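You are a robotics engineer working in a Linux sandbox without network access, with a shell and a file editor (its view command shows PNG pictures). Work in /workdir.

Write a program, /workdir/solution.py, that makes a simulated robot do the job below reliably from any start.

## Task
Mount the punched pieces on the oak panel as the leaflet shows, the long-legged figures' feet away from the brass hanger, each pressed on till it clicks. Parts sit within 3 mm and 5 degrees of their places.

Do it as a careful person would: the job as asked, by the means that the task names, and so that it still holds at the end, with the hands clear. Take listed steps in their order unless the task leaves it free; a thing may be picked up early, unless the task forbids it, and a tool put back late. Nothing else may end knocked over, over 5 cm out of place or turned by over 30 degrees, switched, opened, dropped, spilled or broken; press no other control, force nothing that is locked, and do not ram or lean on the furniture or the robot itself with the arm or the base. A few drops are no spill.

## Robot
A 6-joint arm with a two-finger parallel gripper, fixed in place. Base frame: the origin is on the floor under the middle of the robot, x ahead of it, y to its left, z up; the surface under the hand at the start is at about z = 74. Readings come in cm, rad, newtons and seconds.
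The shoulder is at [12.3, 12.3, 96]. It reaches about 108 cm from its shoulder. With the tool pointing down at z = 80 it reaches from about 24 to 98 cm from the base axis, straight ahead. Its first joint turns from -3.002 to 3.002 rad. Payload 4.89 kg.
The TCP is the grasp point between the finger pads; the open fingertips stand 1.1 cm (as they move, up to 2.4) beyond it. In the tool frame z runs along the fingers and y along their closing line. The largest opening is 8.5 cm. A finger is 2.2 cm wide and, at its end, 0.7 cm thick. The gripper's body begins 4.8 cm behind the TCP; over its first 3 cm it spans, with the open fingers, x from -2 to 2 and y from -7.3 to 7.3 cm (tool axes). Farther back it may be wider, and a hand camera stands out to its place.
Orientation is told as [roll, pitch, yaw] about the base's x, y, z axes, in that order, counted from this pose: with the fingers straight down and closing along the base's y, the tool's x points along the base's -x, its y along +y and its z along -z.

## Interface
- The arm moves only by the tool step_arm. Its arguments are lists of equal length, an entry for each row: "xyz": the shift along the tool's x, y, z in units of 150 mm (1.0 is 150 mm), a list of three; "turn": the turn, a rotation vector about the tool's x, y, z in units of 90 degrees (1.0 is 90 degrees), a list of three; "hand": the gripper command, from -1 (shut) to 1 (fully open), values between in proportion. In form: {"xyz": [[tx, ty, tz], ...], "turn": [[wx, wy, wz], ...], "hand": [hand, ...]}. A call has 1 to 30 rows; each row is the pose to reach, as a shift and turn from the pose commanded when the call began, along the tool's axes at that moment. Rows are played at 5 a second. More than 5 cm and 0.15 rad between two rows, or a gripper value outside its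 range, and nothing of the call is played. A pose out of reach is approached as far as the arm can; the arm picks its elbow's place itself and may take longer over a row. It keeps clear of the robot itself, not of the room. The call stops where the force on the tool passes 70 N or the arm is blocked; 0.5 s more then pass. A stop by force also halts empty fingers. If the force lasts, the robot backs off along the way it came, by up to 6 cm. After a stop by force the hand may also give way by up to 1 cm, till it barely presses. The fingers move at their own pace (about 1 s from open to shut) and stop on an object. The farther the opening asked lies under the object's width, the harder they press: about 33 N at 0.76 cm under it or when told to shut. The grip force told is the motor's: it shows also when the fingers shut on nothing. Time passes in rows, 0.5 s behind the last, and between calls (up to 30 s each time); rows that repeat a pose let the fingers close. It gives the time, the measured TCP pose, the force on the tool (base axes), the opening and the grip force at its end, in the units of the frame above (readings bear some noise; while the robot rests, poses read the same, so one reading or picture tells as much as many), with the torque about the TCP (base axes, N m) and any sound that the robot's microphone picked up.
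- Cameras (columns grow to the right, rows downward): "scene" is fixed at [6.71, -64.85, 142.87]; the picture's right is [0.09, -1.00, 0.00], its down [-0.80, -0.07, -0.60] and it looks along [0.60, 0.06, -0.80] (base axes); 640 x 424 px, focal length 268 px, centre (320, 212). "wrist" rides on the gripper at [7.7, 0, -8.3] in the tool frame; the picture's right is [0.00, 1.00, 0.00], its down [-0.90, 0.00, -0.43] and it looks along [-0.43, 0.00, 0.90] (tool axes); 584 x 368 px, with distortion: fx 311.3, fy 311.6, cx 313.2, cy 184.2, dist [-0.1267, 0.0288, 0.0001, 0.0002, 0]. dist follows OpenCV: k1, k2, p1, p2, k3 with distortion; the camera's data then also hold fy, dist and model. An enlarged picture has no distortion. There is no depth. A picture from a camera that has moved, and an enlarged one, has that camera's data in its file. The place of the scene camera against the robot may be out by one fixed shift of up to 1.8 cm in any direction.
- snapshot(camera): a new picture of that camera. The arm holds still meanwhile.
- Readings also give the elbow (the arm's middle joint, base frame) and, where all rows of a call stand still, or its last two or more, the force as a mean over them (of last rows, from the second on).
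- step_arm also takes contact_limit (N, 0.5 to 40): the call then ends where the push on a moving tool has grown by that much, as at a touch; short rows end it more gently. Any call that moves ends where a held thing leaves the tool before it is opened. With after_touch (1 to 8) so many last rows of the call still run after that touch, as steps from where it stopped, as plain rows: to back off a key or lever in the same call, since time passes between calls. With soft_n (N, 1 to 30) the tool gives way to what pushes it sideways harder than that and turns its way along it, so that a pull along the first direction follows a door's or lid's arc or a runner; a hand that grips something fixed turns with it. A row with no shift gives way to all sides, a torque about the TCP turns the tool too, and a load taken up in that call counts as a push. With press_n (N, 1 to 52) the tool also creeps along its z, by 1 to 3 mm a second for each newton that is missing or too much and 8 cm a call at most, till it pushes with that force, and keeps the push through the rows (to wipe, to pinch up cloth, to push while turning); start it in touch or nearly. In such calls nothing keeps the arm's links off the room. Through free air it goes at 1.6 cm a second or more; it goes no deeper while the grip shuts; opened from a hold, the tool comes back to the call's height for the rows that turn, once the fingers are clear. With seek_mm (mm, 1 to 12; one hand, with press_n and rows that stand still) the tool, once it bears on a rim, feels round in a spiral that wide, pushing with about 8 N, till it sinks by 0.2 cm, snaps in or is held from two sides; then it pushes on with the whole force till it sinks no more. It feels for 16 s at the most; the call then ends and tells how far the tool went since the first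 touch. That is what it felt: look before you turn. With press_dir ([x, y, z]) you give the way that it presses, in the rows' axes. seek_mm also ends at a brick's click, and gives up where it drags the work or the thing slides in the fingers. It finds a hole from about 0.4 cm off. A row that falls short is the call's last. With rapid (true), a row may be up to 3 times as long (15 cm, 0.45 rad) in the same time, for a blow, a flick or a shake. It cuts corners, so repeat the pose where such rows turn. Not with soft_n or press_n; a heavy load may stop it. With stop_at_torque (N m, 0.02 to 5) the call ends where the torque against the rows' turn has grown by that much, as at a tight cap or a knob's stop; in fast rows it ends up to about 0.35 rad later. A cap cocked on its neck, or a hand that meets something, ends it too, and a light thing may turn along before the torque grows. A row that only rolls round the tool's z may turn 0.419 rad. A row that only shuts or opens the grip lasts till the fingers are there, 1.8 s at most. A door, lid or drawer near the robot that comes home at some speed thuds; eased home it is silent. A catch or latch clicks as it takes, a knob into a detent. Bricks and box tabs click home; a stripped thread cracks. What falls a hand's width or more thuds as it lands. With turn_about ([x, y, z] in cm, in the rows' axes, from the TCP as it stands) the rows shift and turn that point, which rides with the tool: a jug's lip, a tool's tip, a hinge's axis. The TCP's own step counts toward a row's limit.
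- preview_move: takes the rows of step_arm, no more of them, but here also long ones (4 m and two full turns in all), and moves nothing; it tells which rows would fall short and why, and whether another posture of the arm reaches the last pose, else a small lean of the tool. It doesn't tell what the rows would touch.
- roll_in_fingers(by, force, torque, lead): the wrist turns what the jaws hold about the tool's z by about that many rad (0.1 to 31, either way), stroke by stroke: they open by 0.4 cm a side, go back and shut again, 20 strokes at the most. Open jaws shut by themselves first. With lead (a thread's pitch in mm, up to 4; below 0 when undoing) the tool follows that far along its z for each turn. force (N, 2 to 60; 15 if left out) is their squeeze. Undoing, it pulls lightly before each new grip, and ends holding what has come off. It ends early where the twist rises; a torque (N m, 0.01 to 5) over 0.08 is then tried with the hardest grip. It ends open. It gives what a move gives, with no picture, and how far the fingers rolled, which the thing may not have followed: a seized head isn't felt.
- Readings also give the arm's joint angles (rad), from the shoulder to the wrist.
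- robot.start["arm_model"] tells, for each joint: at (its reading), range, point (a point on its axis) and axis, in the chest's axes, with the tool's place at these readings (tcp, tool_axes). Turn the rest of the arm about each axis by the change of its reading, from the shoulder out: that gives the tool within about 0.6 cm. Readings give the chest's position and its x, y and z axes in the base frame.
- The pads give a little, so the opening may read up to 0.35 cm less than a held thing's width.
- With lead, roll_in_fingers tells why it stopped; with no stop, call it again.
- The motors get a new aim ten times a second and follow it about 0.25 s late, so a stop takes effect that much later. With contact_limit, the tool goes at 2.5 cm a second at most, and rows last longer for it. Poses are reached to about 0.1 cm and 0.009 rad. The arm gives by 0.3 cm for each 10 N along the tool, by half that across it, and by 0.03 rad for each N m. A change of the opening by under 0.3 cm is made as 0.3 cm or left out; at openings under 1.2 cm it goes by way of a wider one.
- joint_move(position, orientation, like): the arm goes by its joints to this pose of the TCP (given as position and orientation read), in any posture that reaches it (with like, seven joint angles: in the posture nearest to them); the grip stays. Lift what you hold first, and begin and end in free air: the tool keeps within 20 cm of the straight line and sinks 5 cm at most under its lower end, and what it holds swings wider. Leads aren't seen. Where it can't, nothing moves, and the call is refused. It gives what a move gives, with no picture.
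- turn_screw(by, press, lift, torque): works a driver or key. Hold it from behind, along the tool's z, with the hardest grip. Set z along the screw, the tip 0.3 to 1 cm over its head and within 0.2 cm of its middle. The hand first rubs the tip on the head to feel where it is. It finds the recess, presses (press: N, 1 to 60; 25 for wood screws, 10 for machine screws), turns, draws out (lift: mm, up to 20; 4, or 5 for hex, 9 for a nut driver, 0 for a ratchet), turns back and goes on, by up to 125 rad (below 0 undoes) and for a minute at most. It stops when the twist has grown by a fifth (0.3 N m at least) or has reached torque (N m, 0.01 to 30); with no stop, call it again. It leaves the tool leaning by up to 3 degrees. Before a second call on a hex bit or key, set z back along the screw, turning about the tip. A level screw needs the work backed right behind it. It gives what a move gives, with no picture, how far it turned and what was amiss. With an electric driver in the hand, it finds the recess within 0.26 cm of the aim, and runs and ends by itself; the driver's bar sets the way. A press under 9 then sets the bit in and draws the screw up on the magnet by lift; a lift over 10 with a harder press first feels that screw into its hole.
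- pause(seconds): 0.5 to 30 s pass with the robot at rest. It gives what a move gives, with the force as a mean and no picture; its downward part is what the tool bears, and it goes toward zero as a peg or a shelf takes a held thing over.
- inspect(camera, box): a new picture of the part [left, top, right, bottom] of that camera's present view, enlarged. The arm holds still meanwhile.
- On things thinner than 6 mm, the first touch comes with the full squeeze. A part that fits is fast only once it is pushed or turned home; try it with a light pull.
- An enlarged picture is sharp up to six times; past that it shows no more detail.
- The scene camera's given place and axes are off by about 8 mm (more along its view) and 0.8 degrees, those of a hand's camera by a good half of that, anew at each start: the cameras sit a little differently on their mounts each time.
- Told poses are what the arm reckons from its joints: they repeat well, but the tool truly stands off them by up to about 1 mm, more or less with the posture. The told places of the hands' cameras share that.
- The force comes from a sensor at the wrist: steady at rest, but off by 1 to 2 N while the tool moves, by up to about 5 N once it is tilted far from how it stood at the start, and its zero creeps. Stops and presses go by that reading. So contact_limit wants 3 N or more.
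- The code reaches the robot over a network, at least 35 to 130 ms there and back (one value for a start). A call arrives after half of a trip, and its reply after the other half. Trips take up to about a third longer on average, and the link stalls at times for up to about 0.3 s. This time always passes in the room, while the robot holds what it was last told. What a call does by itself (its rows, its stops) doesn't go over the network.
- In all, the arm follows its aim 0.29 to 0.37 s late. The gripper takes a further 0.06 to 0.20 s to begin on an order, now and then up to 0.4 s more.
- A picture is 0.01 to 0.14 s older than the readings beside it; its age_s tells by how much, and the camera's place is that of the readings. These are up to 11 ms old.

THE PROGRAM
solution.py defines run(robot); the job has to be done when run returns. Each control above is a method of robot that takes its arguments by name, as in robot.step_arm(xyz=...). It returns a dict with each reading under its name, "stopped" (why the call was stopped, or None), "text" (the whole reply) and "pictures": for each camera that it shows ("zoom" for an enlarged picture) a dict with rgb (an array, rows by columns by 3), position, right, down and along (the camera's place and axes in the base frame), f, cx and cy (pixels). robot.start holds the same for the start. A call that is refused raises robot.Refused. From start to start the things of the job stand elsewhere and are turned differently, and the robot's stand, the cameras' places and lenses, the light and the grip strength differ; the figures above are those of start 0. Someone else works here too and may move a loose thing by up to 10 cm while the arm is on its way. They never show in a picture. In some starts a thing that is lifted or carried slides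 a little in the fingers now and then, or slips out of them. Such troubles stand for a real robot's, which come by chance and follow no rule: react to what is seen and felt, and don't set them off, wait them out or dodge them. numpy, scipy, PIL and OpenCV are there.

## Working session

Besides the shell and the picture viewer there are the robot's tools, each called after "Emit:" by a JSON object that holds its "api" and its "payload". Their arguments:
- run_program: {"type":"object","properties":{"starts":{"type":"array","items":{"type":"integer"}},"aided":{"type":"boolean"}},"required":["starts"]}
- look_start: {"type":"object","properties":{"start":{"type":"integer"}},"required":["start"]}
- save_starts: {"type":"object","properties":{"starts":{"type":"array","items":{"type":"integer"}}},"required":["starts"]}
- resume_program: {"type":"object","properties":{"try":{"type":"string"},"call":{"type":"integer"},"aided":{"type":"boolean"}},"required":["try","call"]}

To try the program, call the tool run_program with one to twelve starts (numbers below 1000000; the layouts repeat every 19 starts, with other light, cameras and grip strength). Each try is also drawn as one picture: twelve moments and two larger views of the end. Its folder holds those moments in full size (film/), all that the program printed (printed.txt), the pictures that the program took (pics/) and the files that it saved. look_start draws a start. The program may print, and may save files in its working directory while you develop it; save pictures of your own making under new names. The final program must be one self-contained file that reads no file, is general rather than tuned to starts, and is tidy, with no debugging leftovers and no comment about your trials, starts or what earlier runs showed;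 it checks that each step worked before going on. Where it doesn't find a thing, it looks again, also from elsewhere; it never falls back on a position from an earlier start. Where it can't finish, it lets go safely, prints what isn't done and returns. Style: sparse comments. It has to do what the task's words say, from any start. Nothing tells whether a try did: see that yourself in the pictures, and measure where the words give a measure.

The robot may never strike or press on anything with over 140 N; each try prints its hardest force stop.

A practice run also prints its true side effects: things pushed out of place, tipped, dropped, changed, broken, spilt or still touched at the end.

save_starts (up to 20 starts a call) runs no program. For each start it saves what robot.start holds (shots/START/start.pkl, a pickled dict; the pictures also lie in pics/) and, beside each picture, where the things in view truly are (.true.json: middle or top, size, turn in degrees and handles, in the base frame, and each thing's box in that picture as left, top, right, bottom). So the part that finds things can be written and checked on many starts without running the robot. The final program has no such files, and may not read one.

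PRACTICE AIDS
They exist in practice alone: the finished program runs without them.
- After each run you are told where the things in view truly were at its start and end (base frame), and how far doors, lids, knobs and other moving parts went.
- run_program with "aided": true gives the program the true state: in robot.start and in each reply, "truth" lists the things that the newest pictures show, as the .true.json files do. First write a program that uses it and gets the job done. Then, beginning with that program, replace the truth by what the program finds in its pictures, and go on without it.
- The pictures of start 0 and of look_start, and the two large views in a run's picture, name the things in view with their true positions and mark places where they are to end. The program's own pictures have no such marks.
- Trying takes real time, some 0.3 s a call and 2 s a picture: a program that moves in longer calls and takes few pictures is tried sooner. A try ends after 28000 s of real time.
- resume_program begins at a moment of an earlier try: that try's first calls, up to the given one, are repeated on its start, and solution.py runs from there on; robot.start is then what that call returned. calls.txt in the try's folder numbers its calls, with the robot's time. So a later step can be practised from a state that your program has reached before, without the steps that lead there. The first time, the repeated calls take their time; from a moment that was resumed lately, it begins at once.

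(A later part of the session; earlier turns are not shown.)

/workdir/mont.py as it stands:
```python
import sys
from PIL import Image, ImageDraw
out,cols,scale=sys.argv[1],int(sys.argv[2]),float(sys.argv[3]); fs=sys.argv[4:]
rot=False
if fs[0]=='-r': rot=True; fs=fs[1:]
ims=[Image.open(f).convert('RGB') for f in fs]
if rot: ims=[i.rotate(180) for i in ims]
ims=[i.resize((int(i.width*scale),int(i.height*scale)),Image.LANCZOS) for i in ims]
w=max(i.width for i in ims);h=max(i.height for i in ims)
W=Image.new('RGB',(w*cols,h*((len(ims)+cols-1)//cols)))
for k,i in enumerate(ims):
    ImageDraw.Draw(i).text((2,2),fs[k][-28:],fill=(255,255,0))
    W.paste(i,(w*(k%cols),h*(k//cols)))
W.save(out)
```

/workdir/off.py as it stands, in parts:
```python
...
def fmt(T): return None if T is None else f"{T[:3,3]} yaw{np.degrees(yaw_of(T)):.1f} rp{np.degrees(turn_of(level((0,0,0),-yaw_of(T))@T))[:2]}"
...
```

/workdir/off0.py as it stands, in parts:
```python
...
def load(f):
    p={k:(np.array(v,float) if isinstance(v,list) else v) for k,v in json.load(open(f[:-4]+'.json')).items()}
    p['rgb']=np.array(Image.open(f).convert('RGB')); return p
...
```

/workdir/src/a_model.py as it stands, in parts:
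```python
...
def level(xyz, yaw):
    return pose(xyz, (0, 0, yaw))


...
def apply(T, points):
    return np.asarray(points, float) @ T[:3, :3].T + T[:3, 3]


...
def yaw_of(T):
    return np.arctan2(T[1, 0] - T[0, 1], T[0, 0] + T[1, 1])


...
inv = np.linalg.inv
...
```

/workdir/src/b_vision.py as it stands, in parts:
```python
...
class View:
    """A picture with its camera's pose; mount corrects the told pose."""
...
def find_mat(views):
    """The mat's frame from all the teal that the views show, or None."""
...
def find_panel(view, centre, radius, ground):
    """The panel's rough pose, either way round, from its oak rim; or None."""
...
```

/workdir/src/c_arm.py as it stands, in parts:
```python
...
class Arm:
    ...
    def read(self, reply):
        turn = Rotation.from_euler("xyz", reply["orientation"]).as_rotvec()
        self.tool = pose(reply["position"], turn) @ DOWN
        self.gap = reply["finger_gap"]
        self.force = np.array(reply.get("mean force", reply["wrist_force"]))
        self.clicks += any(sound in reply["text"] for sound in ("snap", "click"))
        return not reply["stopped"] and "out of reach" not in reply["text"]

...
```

View /workdir/pics/v.png

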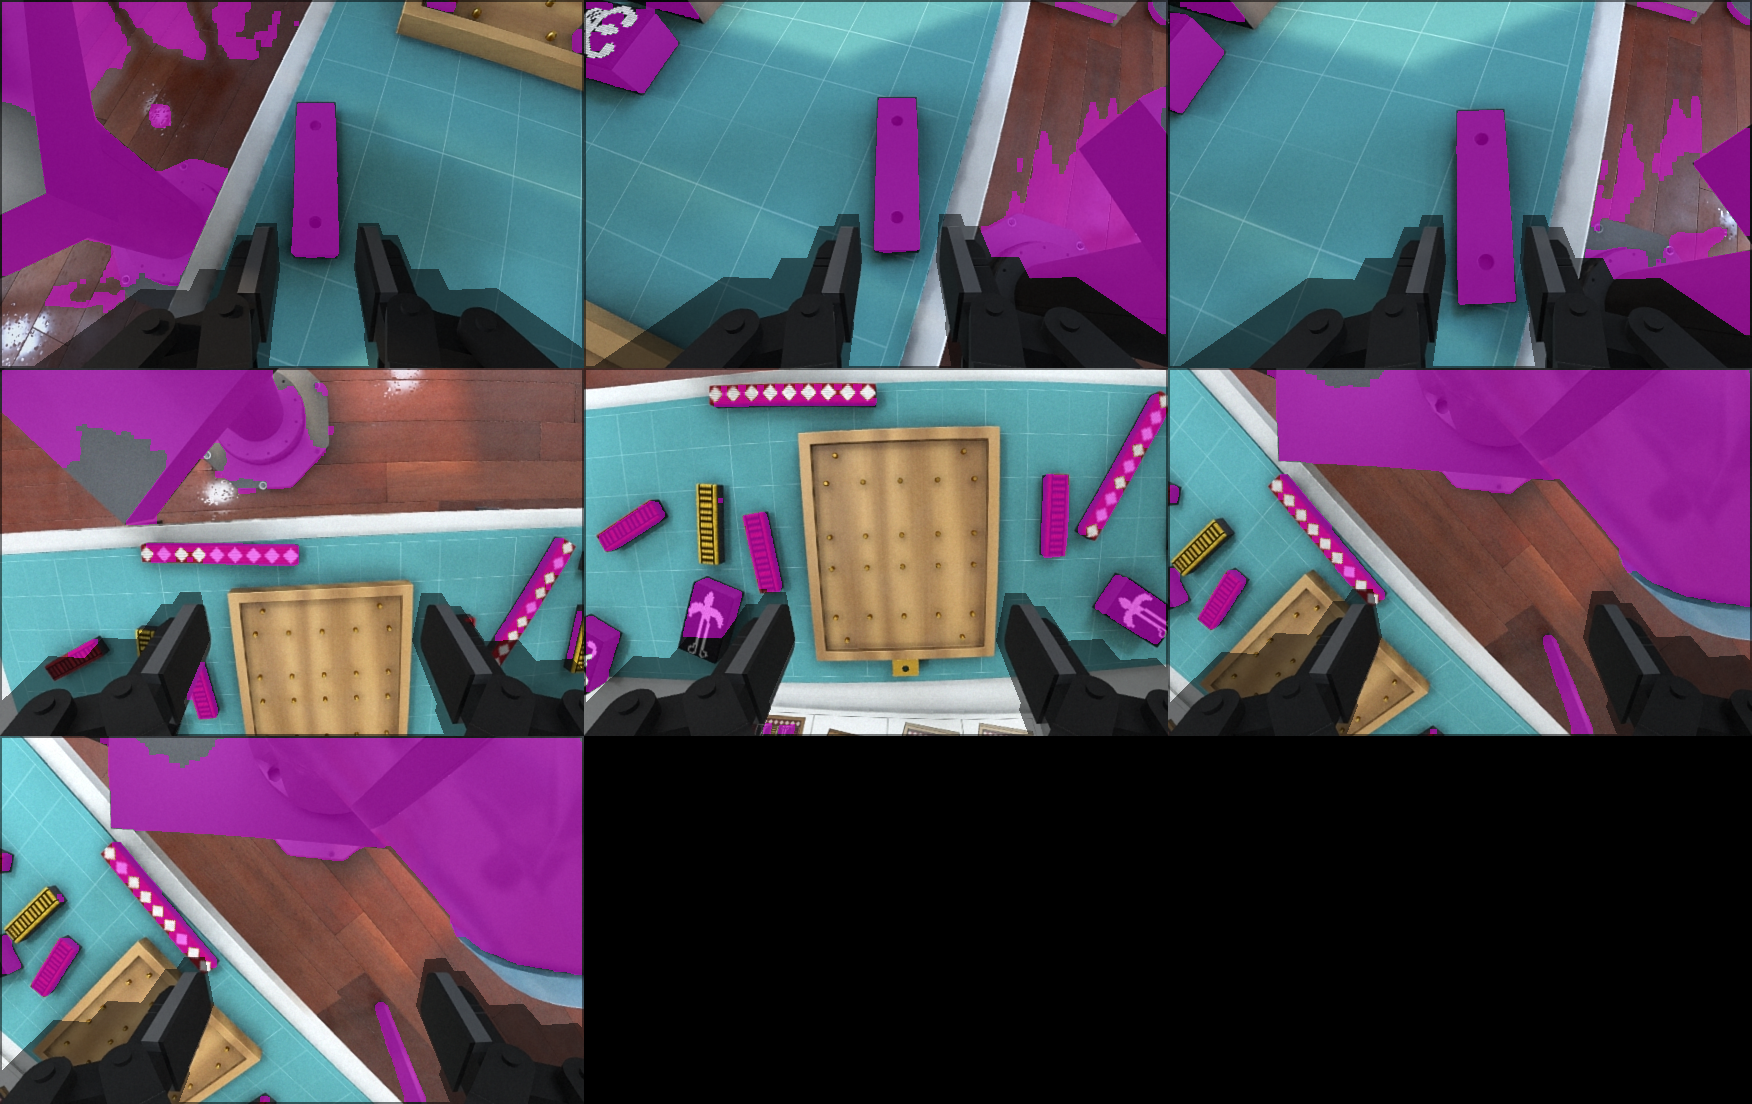

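Emit:
{"api": "save_starts", "payload": {"starts": [20,21,22,23,24,25,26,27,28,29,30,31,32,33,34,35,36,37,38,39]}}

```text
shots/20: start.pkl, pics/000_scene.true.json, pics/000_wrist.true.json
shots/21: start.pkl, pics/000_scene.true.json, pics/000_wrist.true.json
shots/22: start.pkl, pics/000_scene.true.json, pics/000_wrist.true.json
shots/23: start.pkl, pics/000_scene.true.json, pics/000_wrist.true.json
shots/24: start.pkl, pics/000_scene.true.json, pics/000_wrist.true.json
shots/25: start.pkl, pics/000_scene.true.json, pics/000_wrist.true.json
shots/26: start.pkl, pics/000_scene.true.json, pics/000_wrist.true.json
shots/27: start.pkl, pics/000_scene.true.json, pics/000_wrist.true.json
shots/28: start.pkl, pics/000_scene.true.json, pics/000_wrist.true.json
shots/29: start.pkl, pics/000_scene.true.json, pics/000_wrist.true.json
shots/30: start.pkl, pics/000_scene.true.json, pics/000_wrist.true.json
shots/31: start.pkl, pics/000_scene.true.json, pics/000_wrist.true.json
shots/32: start.pkl, pics/000_scene.true.json, pics/000_wrist.true.json
shots/33: start.pkl, pics/000_scene.true.json, pics/000_wrist.true.json
shots/34: start.pkl, pics/000_scene.true.json, pics/000_wrist.true.json
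shots/35: start.pkl, pics/000_scene.true.json, pics/000_wrist.true.json
shots/36: start.pkl, pics/000_scene.true.json, pics/000_wrist.true.json
shots/37: start.pkl, pics/000_scene.true.json, pics/000_wrist.true.json
shots/38: start.pkl, pics/000_scene.true.json, pics/000_wrist.true.json
shots/39: start.pkl, pics/000_scene.true.json, pics/000_wrist.true.json
```

```bash
cd /workdir; grep '^mat' runs/017_start*/log.txt; ls shots | wc -l
```

```text
runs/017_start20/log.txt:mat [20.03  4.2  74.6 ] yaw45.7 rp[0. 0.] [ 42.77 -26.16  74.6 ] yaw-44.4 rp[0. 0.]
runs/017_start22/log.txt:mat [ 47.13 -35.88  74.6 ] yaw-45.0 rp[0. 0.] [ 46.75 -35.5   74.6 ] yaw-45.0 rp[0. 0.]
runs/017_start23/log.txt:mat [ 45.   -20.75  74.6 ] yaw-45.4 rp[0. 0.] [ 46.88 -21.13  74.6 ] yaw-45.0 rp[0. 0.]
runs/017_start26/log.txt:mat [ 56.24 -19.75  74.6 ] yaw-44.6 rp[0. 0.] [ 57.23 -17.97  74.6 ] yaw-44.7 rp[0. 0.]
runs/017_start31/log.txt:mat [ 64.75 -23.    74.6 ] yaw-44.7 rp[0. 0.] [ 64.5 -25.   74.6] yaw-45.0 rp[0. 0.]
runs/017_start33/log.txt:mat [ 44.61 -30.4   74.6 ] yaw-44.4 rp[0. 0.] [ 43.25 -31.5   74.6 ] yaw-45.0 rp[0. 0.]
runs/017_start36/log.txt:mat [ 39.  -25.5  74.6] yaw-45.0 rp[0. 0.] [ 39.88 -28.63  74.6 ] yaw-45.0 rp[0. 0.]
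runs/017_start37/log.txt:mat [ 55.88 -27.88  74.6 ] yaw-45.0 rp[0. 0.] [ 54.82 -28.03  74.6 ] yaw-44.7 rp[0. 0.]
39
```

Emit:
{"api": "save_starts", "payload": {"starts": [40,41,42,43,44,45,46,47,48,49,50,51,52,53,54,55,56,57,58,59]}}

```text
shots/40: start.pkl, pics/000_scene.true.json, pics/000_wrist.true.json
shots/41: start.pkl, pics/000_scene.true.json, pics/000_wrist.true.json
shots/42: start.pkl, pics/000_scene.true.json, pics/000_wrist.true.json
shots/43: start.pkl, pics/000_scene.true.json, pics/000_wrist.true.json
shots/44: start.pkl, pics/000_scene.true.json, pics/000_wrist.true.json
shots/45: start.pkl, pics/000_scene.true.json, pics/000_wrist.true.json
shots/46: start.pkl, pics/000_scene.true.json, pics/000_wrist.true.json
shots/47: start.pkl, pics/000_scene.true.json, pics/000_wrist.true.json
shots/48: start.pkl, pics/000_scene.true.json, pics/000_wrist.true.json
shots/49: start.pkl, pics/000_scene.true.json, pics/000_wrist.true.json
shots/50: start.pkl, pics/000_scene.true.json, pics/000_wrist.true.json
shots/51: start.pkl, pics/000_scene.true.json, pics/000_wrist.true.json
shots/52: start.pkl, pics/000_scene.true.json, pics/000_wrist.true.json
shots/53: start.pkl, pics/000_scene.true.json, pics/000_wrist.true.json
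shots/54: start.pkl, pics/000_scene.true.json, pics/000_wrist.true.json
shots/55: start.pkl, pics/000_scene.true.json, pics/000_wrist.true.json
shots/56: start.pkl, pics/000_scene.true.json, pics/000_wrist.true.json
shots/57: start.pkl, pics/000_scene.true.json, pics/000_wrist.true.json
shots/58: start.pkl, pics/000_scene.true.json, pics/000_wrist.true.json
shots/59: start.pkl, pics/000_scene.true.json, pics/000_wrist.true.json
```

Emit:
{"api": "save_starts", "payload": {"starts": [60,61,62,63,64,65,66,67,68,69,70,71,72,73,74,75,76,77,78,79]}}

```text
shots/60: start.pkl, pics/000_scene.true.json, pics/000_wrist.true.json
shots/61: start.pkl, pics/000_scene.true.json, pics/000_wrist.true.json
shots/62: start.pkl, pics/000_scene.true.json, pics/000_wrist.true.json
shots/63: start.pkl, pics/000_scene.true.json, pics/000_wrist.true.json
shots/64: start.pkl, pics/000_scene.true.json, pics/000_wrist.true.json
shots/65: start.pkl, pics/000_scene.true.json, pics/000_wrist.true.json
shots/66: start.pkl, pics/000_scene.true.json, pics/000_wrist.true.json
shots/67: start.pkl, pics/000_scene.true.json, pics/000_wrist.true.json
shots/68: start.pkl, pics/000_scene.true.json, pics/000_wrist.true.json
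shots/69: start.pkl, pics/000_scene.true.json, pics/000_wrist.true.json
shots/70: start.pkl, pics/000_scene.true.json, pics/000_wrist.true.json
shots/71: start.pkl, pics/000_scene.true.json, pics/000_wrist.true.json
shots/72: start.pkl, pics/000_scene.true.json, pics/000_wrist.true.json
shots/73: start.pkl, pics/000_scene.true.json, pics/000_wrist.true.json
shots/74: start.pkl, pics/000_scene.true.json, pics/000_wrist.true.json
shots/75: start.pkl, pics/000_scene.true.json, pics/000_wrist.true.json
shots/76: start.pkl, pics/000_scene.true.json, pics/000_wrist.true.json
shots/77: start.pkl, pics/000_scene.true.json, pics/000_wrist.true.json
shots/78: start.pkl, pics/000_scene.true.json, pics/000_wrist.true.json
shots/79: start.pkl, pics/000_scene.true.json, pics/000_wrist.true.json
```

```bash
cd /workdir; cat > t13.py <<'E'
exec(open('off.py').read())
import os
MAT={};PAN={}
S=sorted(map(int,os.listdir('shots')))
for s in S:
    for c in ('scene','wrist'):
        for t in json.load(open(f'shots/{s}/pics/000_{c}.true.json'))['things']:
            if t['name'].startswith('teal'): MAT[s%19]=t['centre']
            if t['name']=='oak panel': PAN[s%19]=t['centre']
if __name__=='__main__':
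  bad=[]
  for s in S:
    d=pickle.load(open(f'shots/{s}/start.pkl','rb')); v=View(d['pictures']['scene'])
    m=find_mat([v]); p=None if m is None else find_panel(v,m[:2,3],30,74.6)
    e=None if m is None else apply(inv(level(MAT[s%19],-np.pi/4)),m[:3,3])[:2]
    pe=None if p is None else np.linalg.norm(p[:2,3]-PAN[s%19][:2])
    if m is None or p is None or abs(e).max()>3 or pe>4 or abs(np.degrees(yaw_of(m))+45)>2: print(s,fmt(m),e,pe,d['pictures']['scene']['position']); bad.append(s)
  os.system('python3 mont.py pics/v.png 3 1 '+' '.join(f'shots/{s}/pics/000_scene.png' for s in bad[:9]))
E
python3 t13.py
```

```text
10 [ 57.45 -16.8   74.6 ] yaw-46.3 rp[0. 0.] [-5.62  0.75] 2.7980978621132 [ 40.72  47.6  127.8 ]
20 [20.03  4.2  74.6 ] yaw45.7 rp[0. 0.] [-37.25   0.23] 1.8248754988804883 [ 21.78 -63.34 142.85]
21 [31.    7.75 74.6 ] yaw45.0 rp[0. 0.] [-37.23   0.46] 0.9552566455470598 [  6.82 -49.08 127.16]
24 [ 53.79 -29.12  74.6 ] yaw-45.6 rp[0. 0.] [0.5 3.3] 1.8645641310787737 [ 21.74 -63.59 126.69]
35 [ 51.62 -35.88  74.6 ] yaw-45.0 rp[0. 0.] [ 3.75 -1.87] 3.3542957491241556 [ 39.45 -63.91 142.58]
40 [33.86  3.03 74.6 ] yaw44.7 rp[0. 0.] [-31.87  -0.86] 2.6729137932348093 [  6.57 -64.24 142.9 ]
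42 [ 42.21 -18.5   74.6 ] yaw-44.4 rp[0. 0.] [-5.15 -1.19] 1.7034897161017288 [ 39.89  47.64 143.55]
46 [ 46.76 -19.08  74.6 ] yaw-44.7 rp[0. 0.] [-21.82  -2.28] 1.987903691327351 [ 23.18 -64.54 142.61]
61 [ 38.89 -20.34  74.6 ] yaw-74.5 rp[0. 0.] [-6.2  -4.85] 1.3401709067806693 [ 22.52  47.76 127.47]
63 [ 44.31 -33.76  74.6 ] yaw-44.8 rp[0. 0.] [-2.84 -0.53] 4.279684734264771 [  6.38 -63.87 126.93]
65 [ 49.12 -22.38  74.6 ] yaw-45.0 rp[0. 0.] [-17.82  -2.93] 0.7753888540524008 [ 39.87  62.7  127.48]
70 [ 68.25 -22.75  74.6 ] yaw-45.0 rp[0. 0.] [1.27 4.17] 3.112067747942329 [ 39.73 -63.48 142.76]
77 [32.88 -8.38 74.6 ] yaw-45.0 rp[0. 0.] [-19.27   0.42] 1.7076874432257207 [ 22.14  47.52 127.78]
78 [34.38  2.37 74.6 ] yaw45.0 rp[0. 0.] [-31.04  -0.95] 1.6751902572062876 [  6.38 -48.87 142.94]
79 [35.79 24.99 74.6 ] yaw21.4 rp[0. 0.] [-50.41  34.98] 52.910491612346085 [ 21.57 -63.58 142.72]
```

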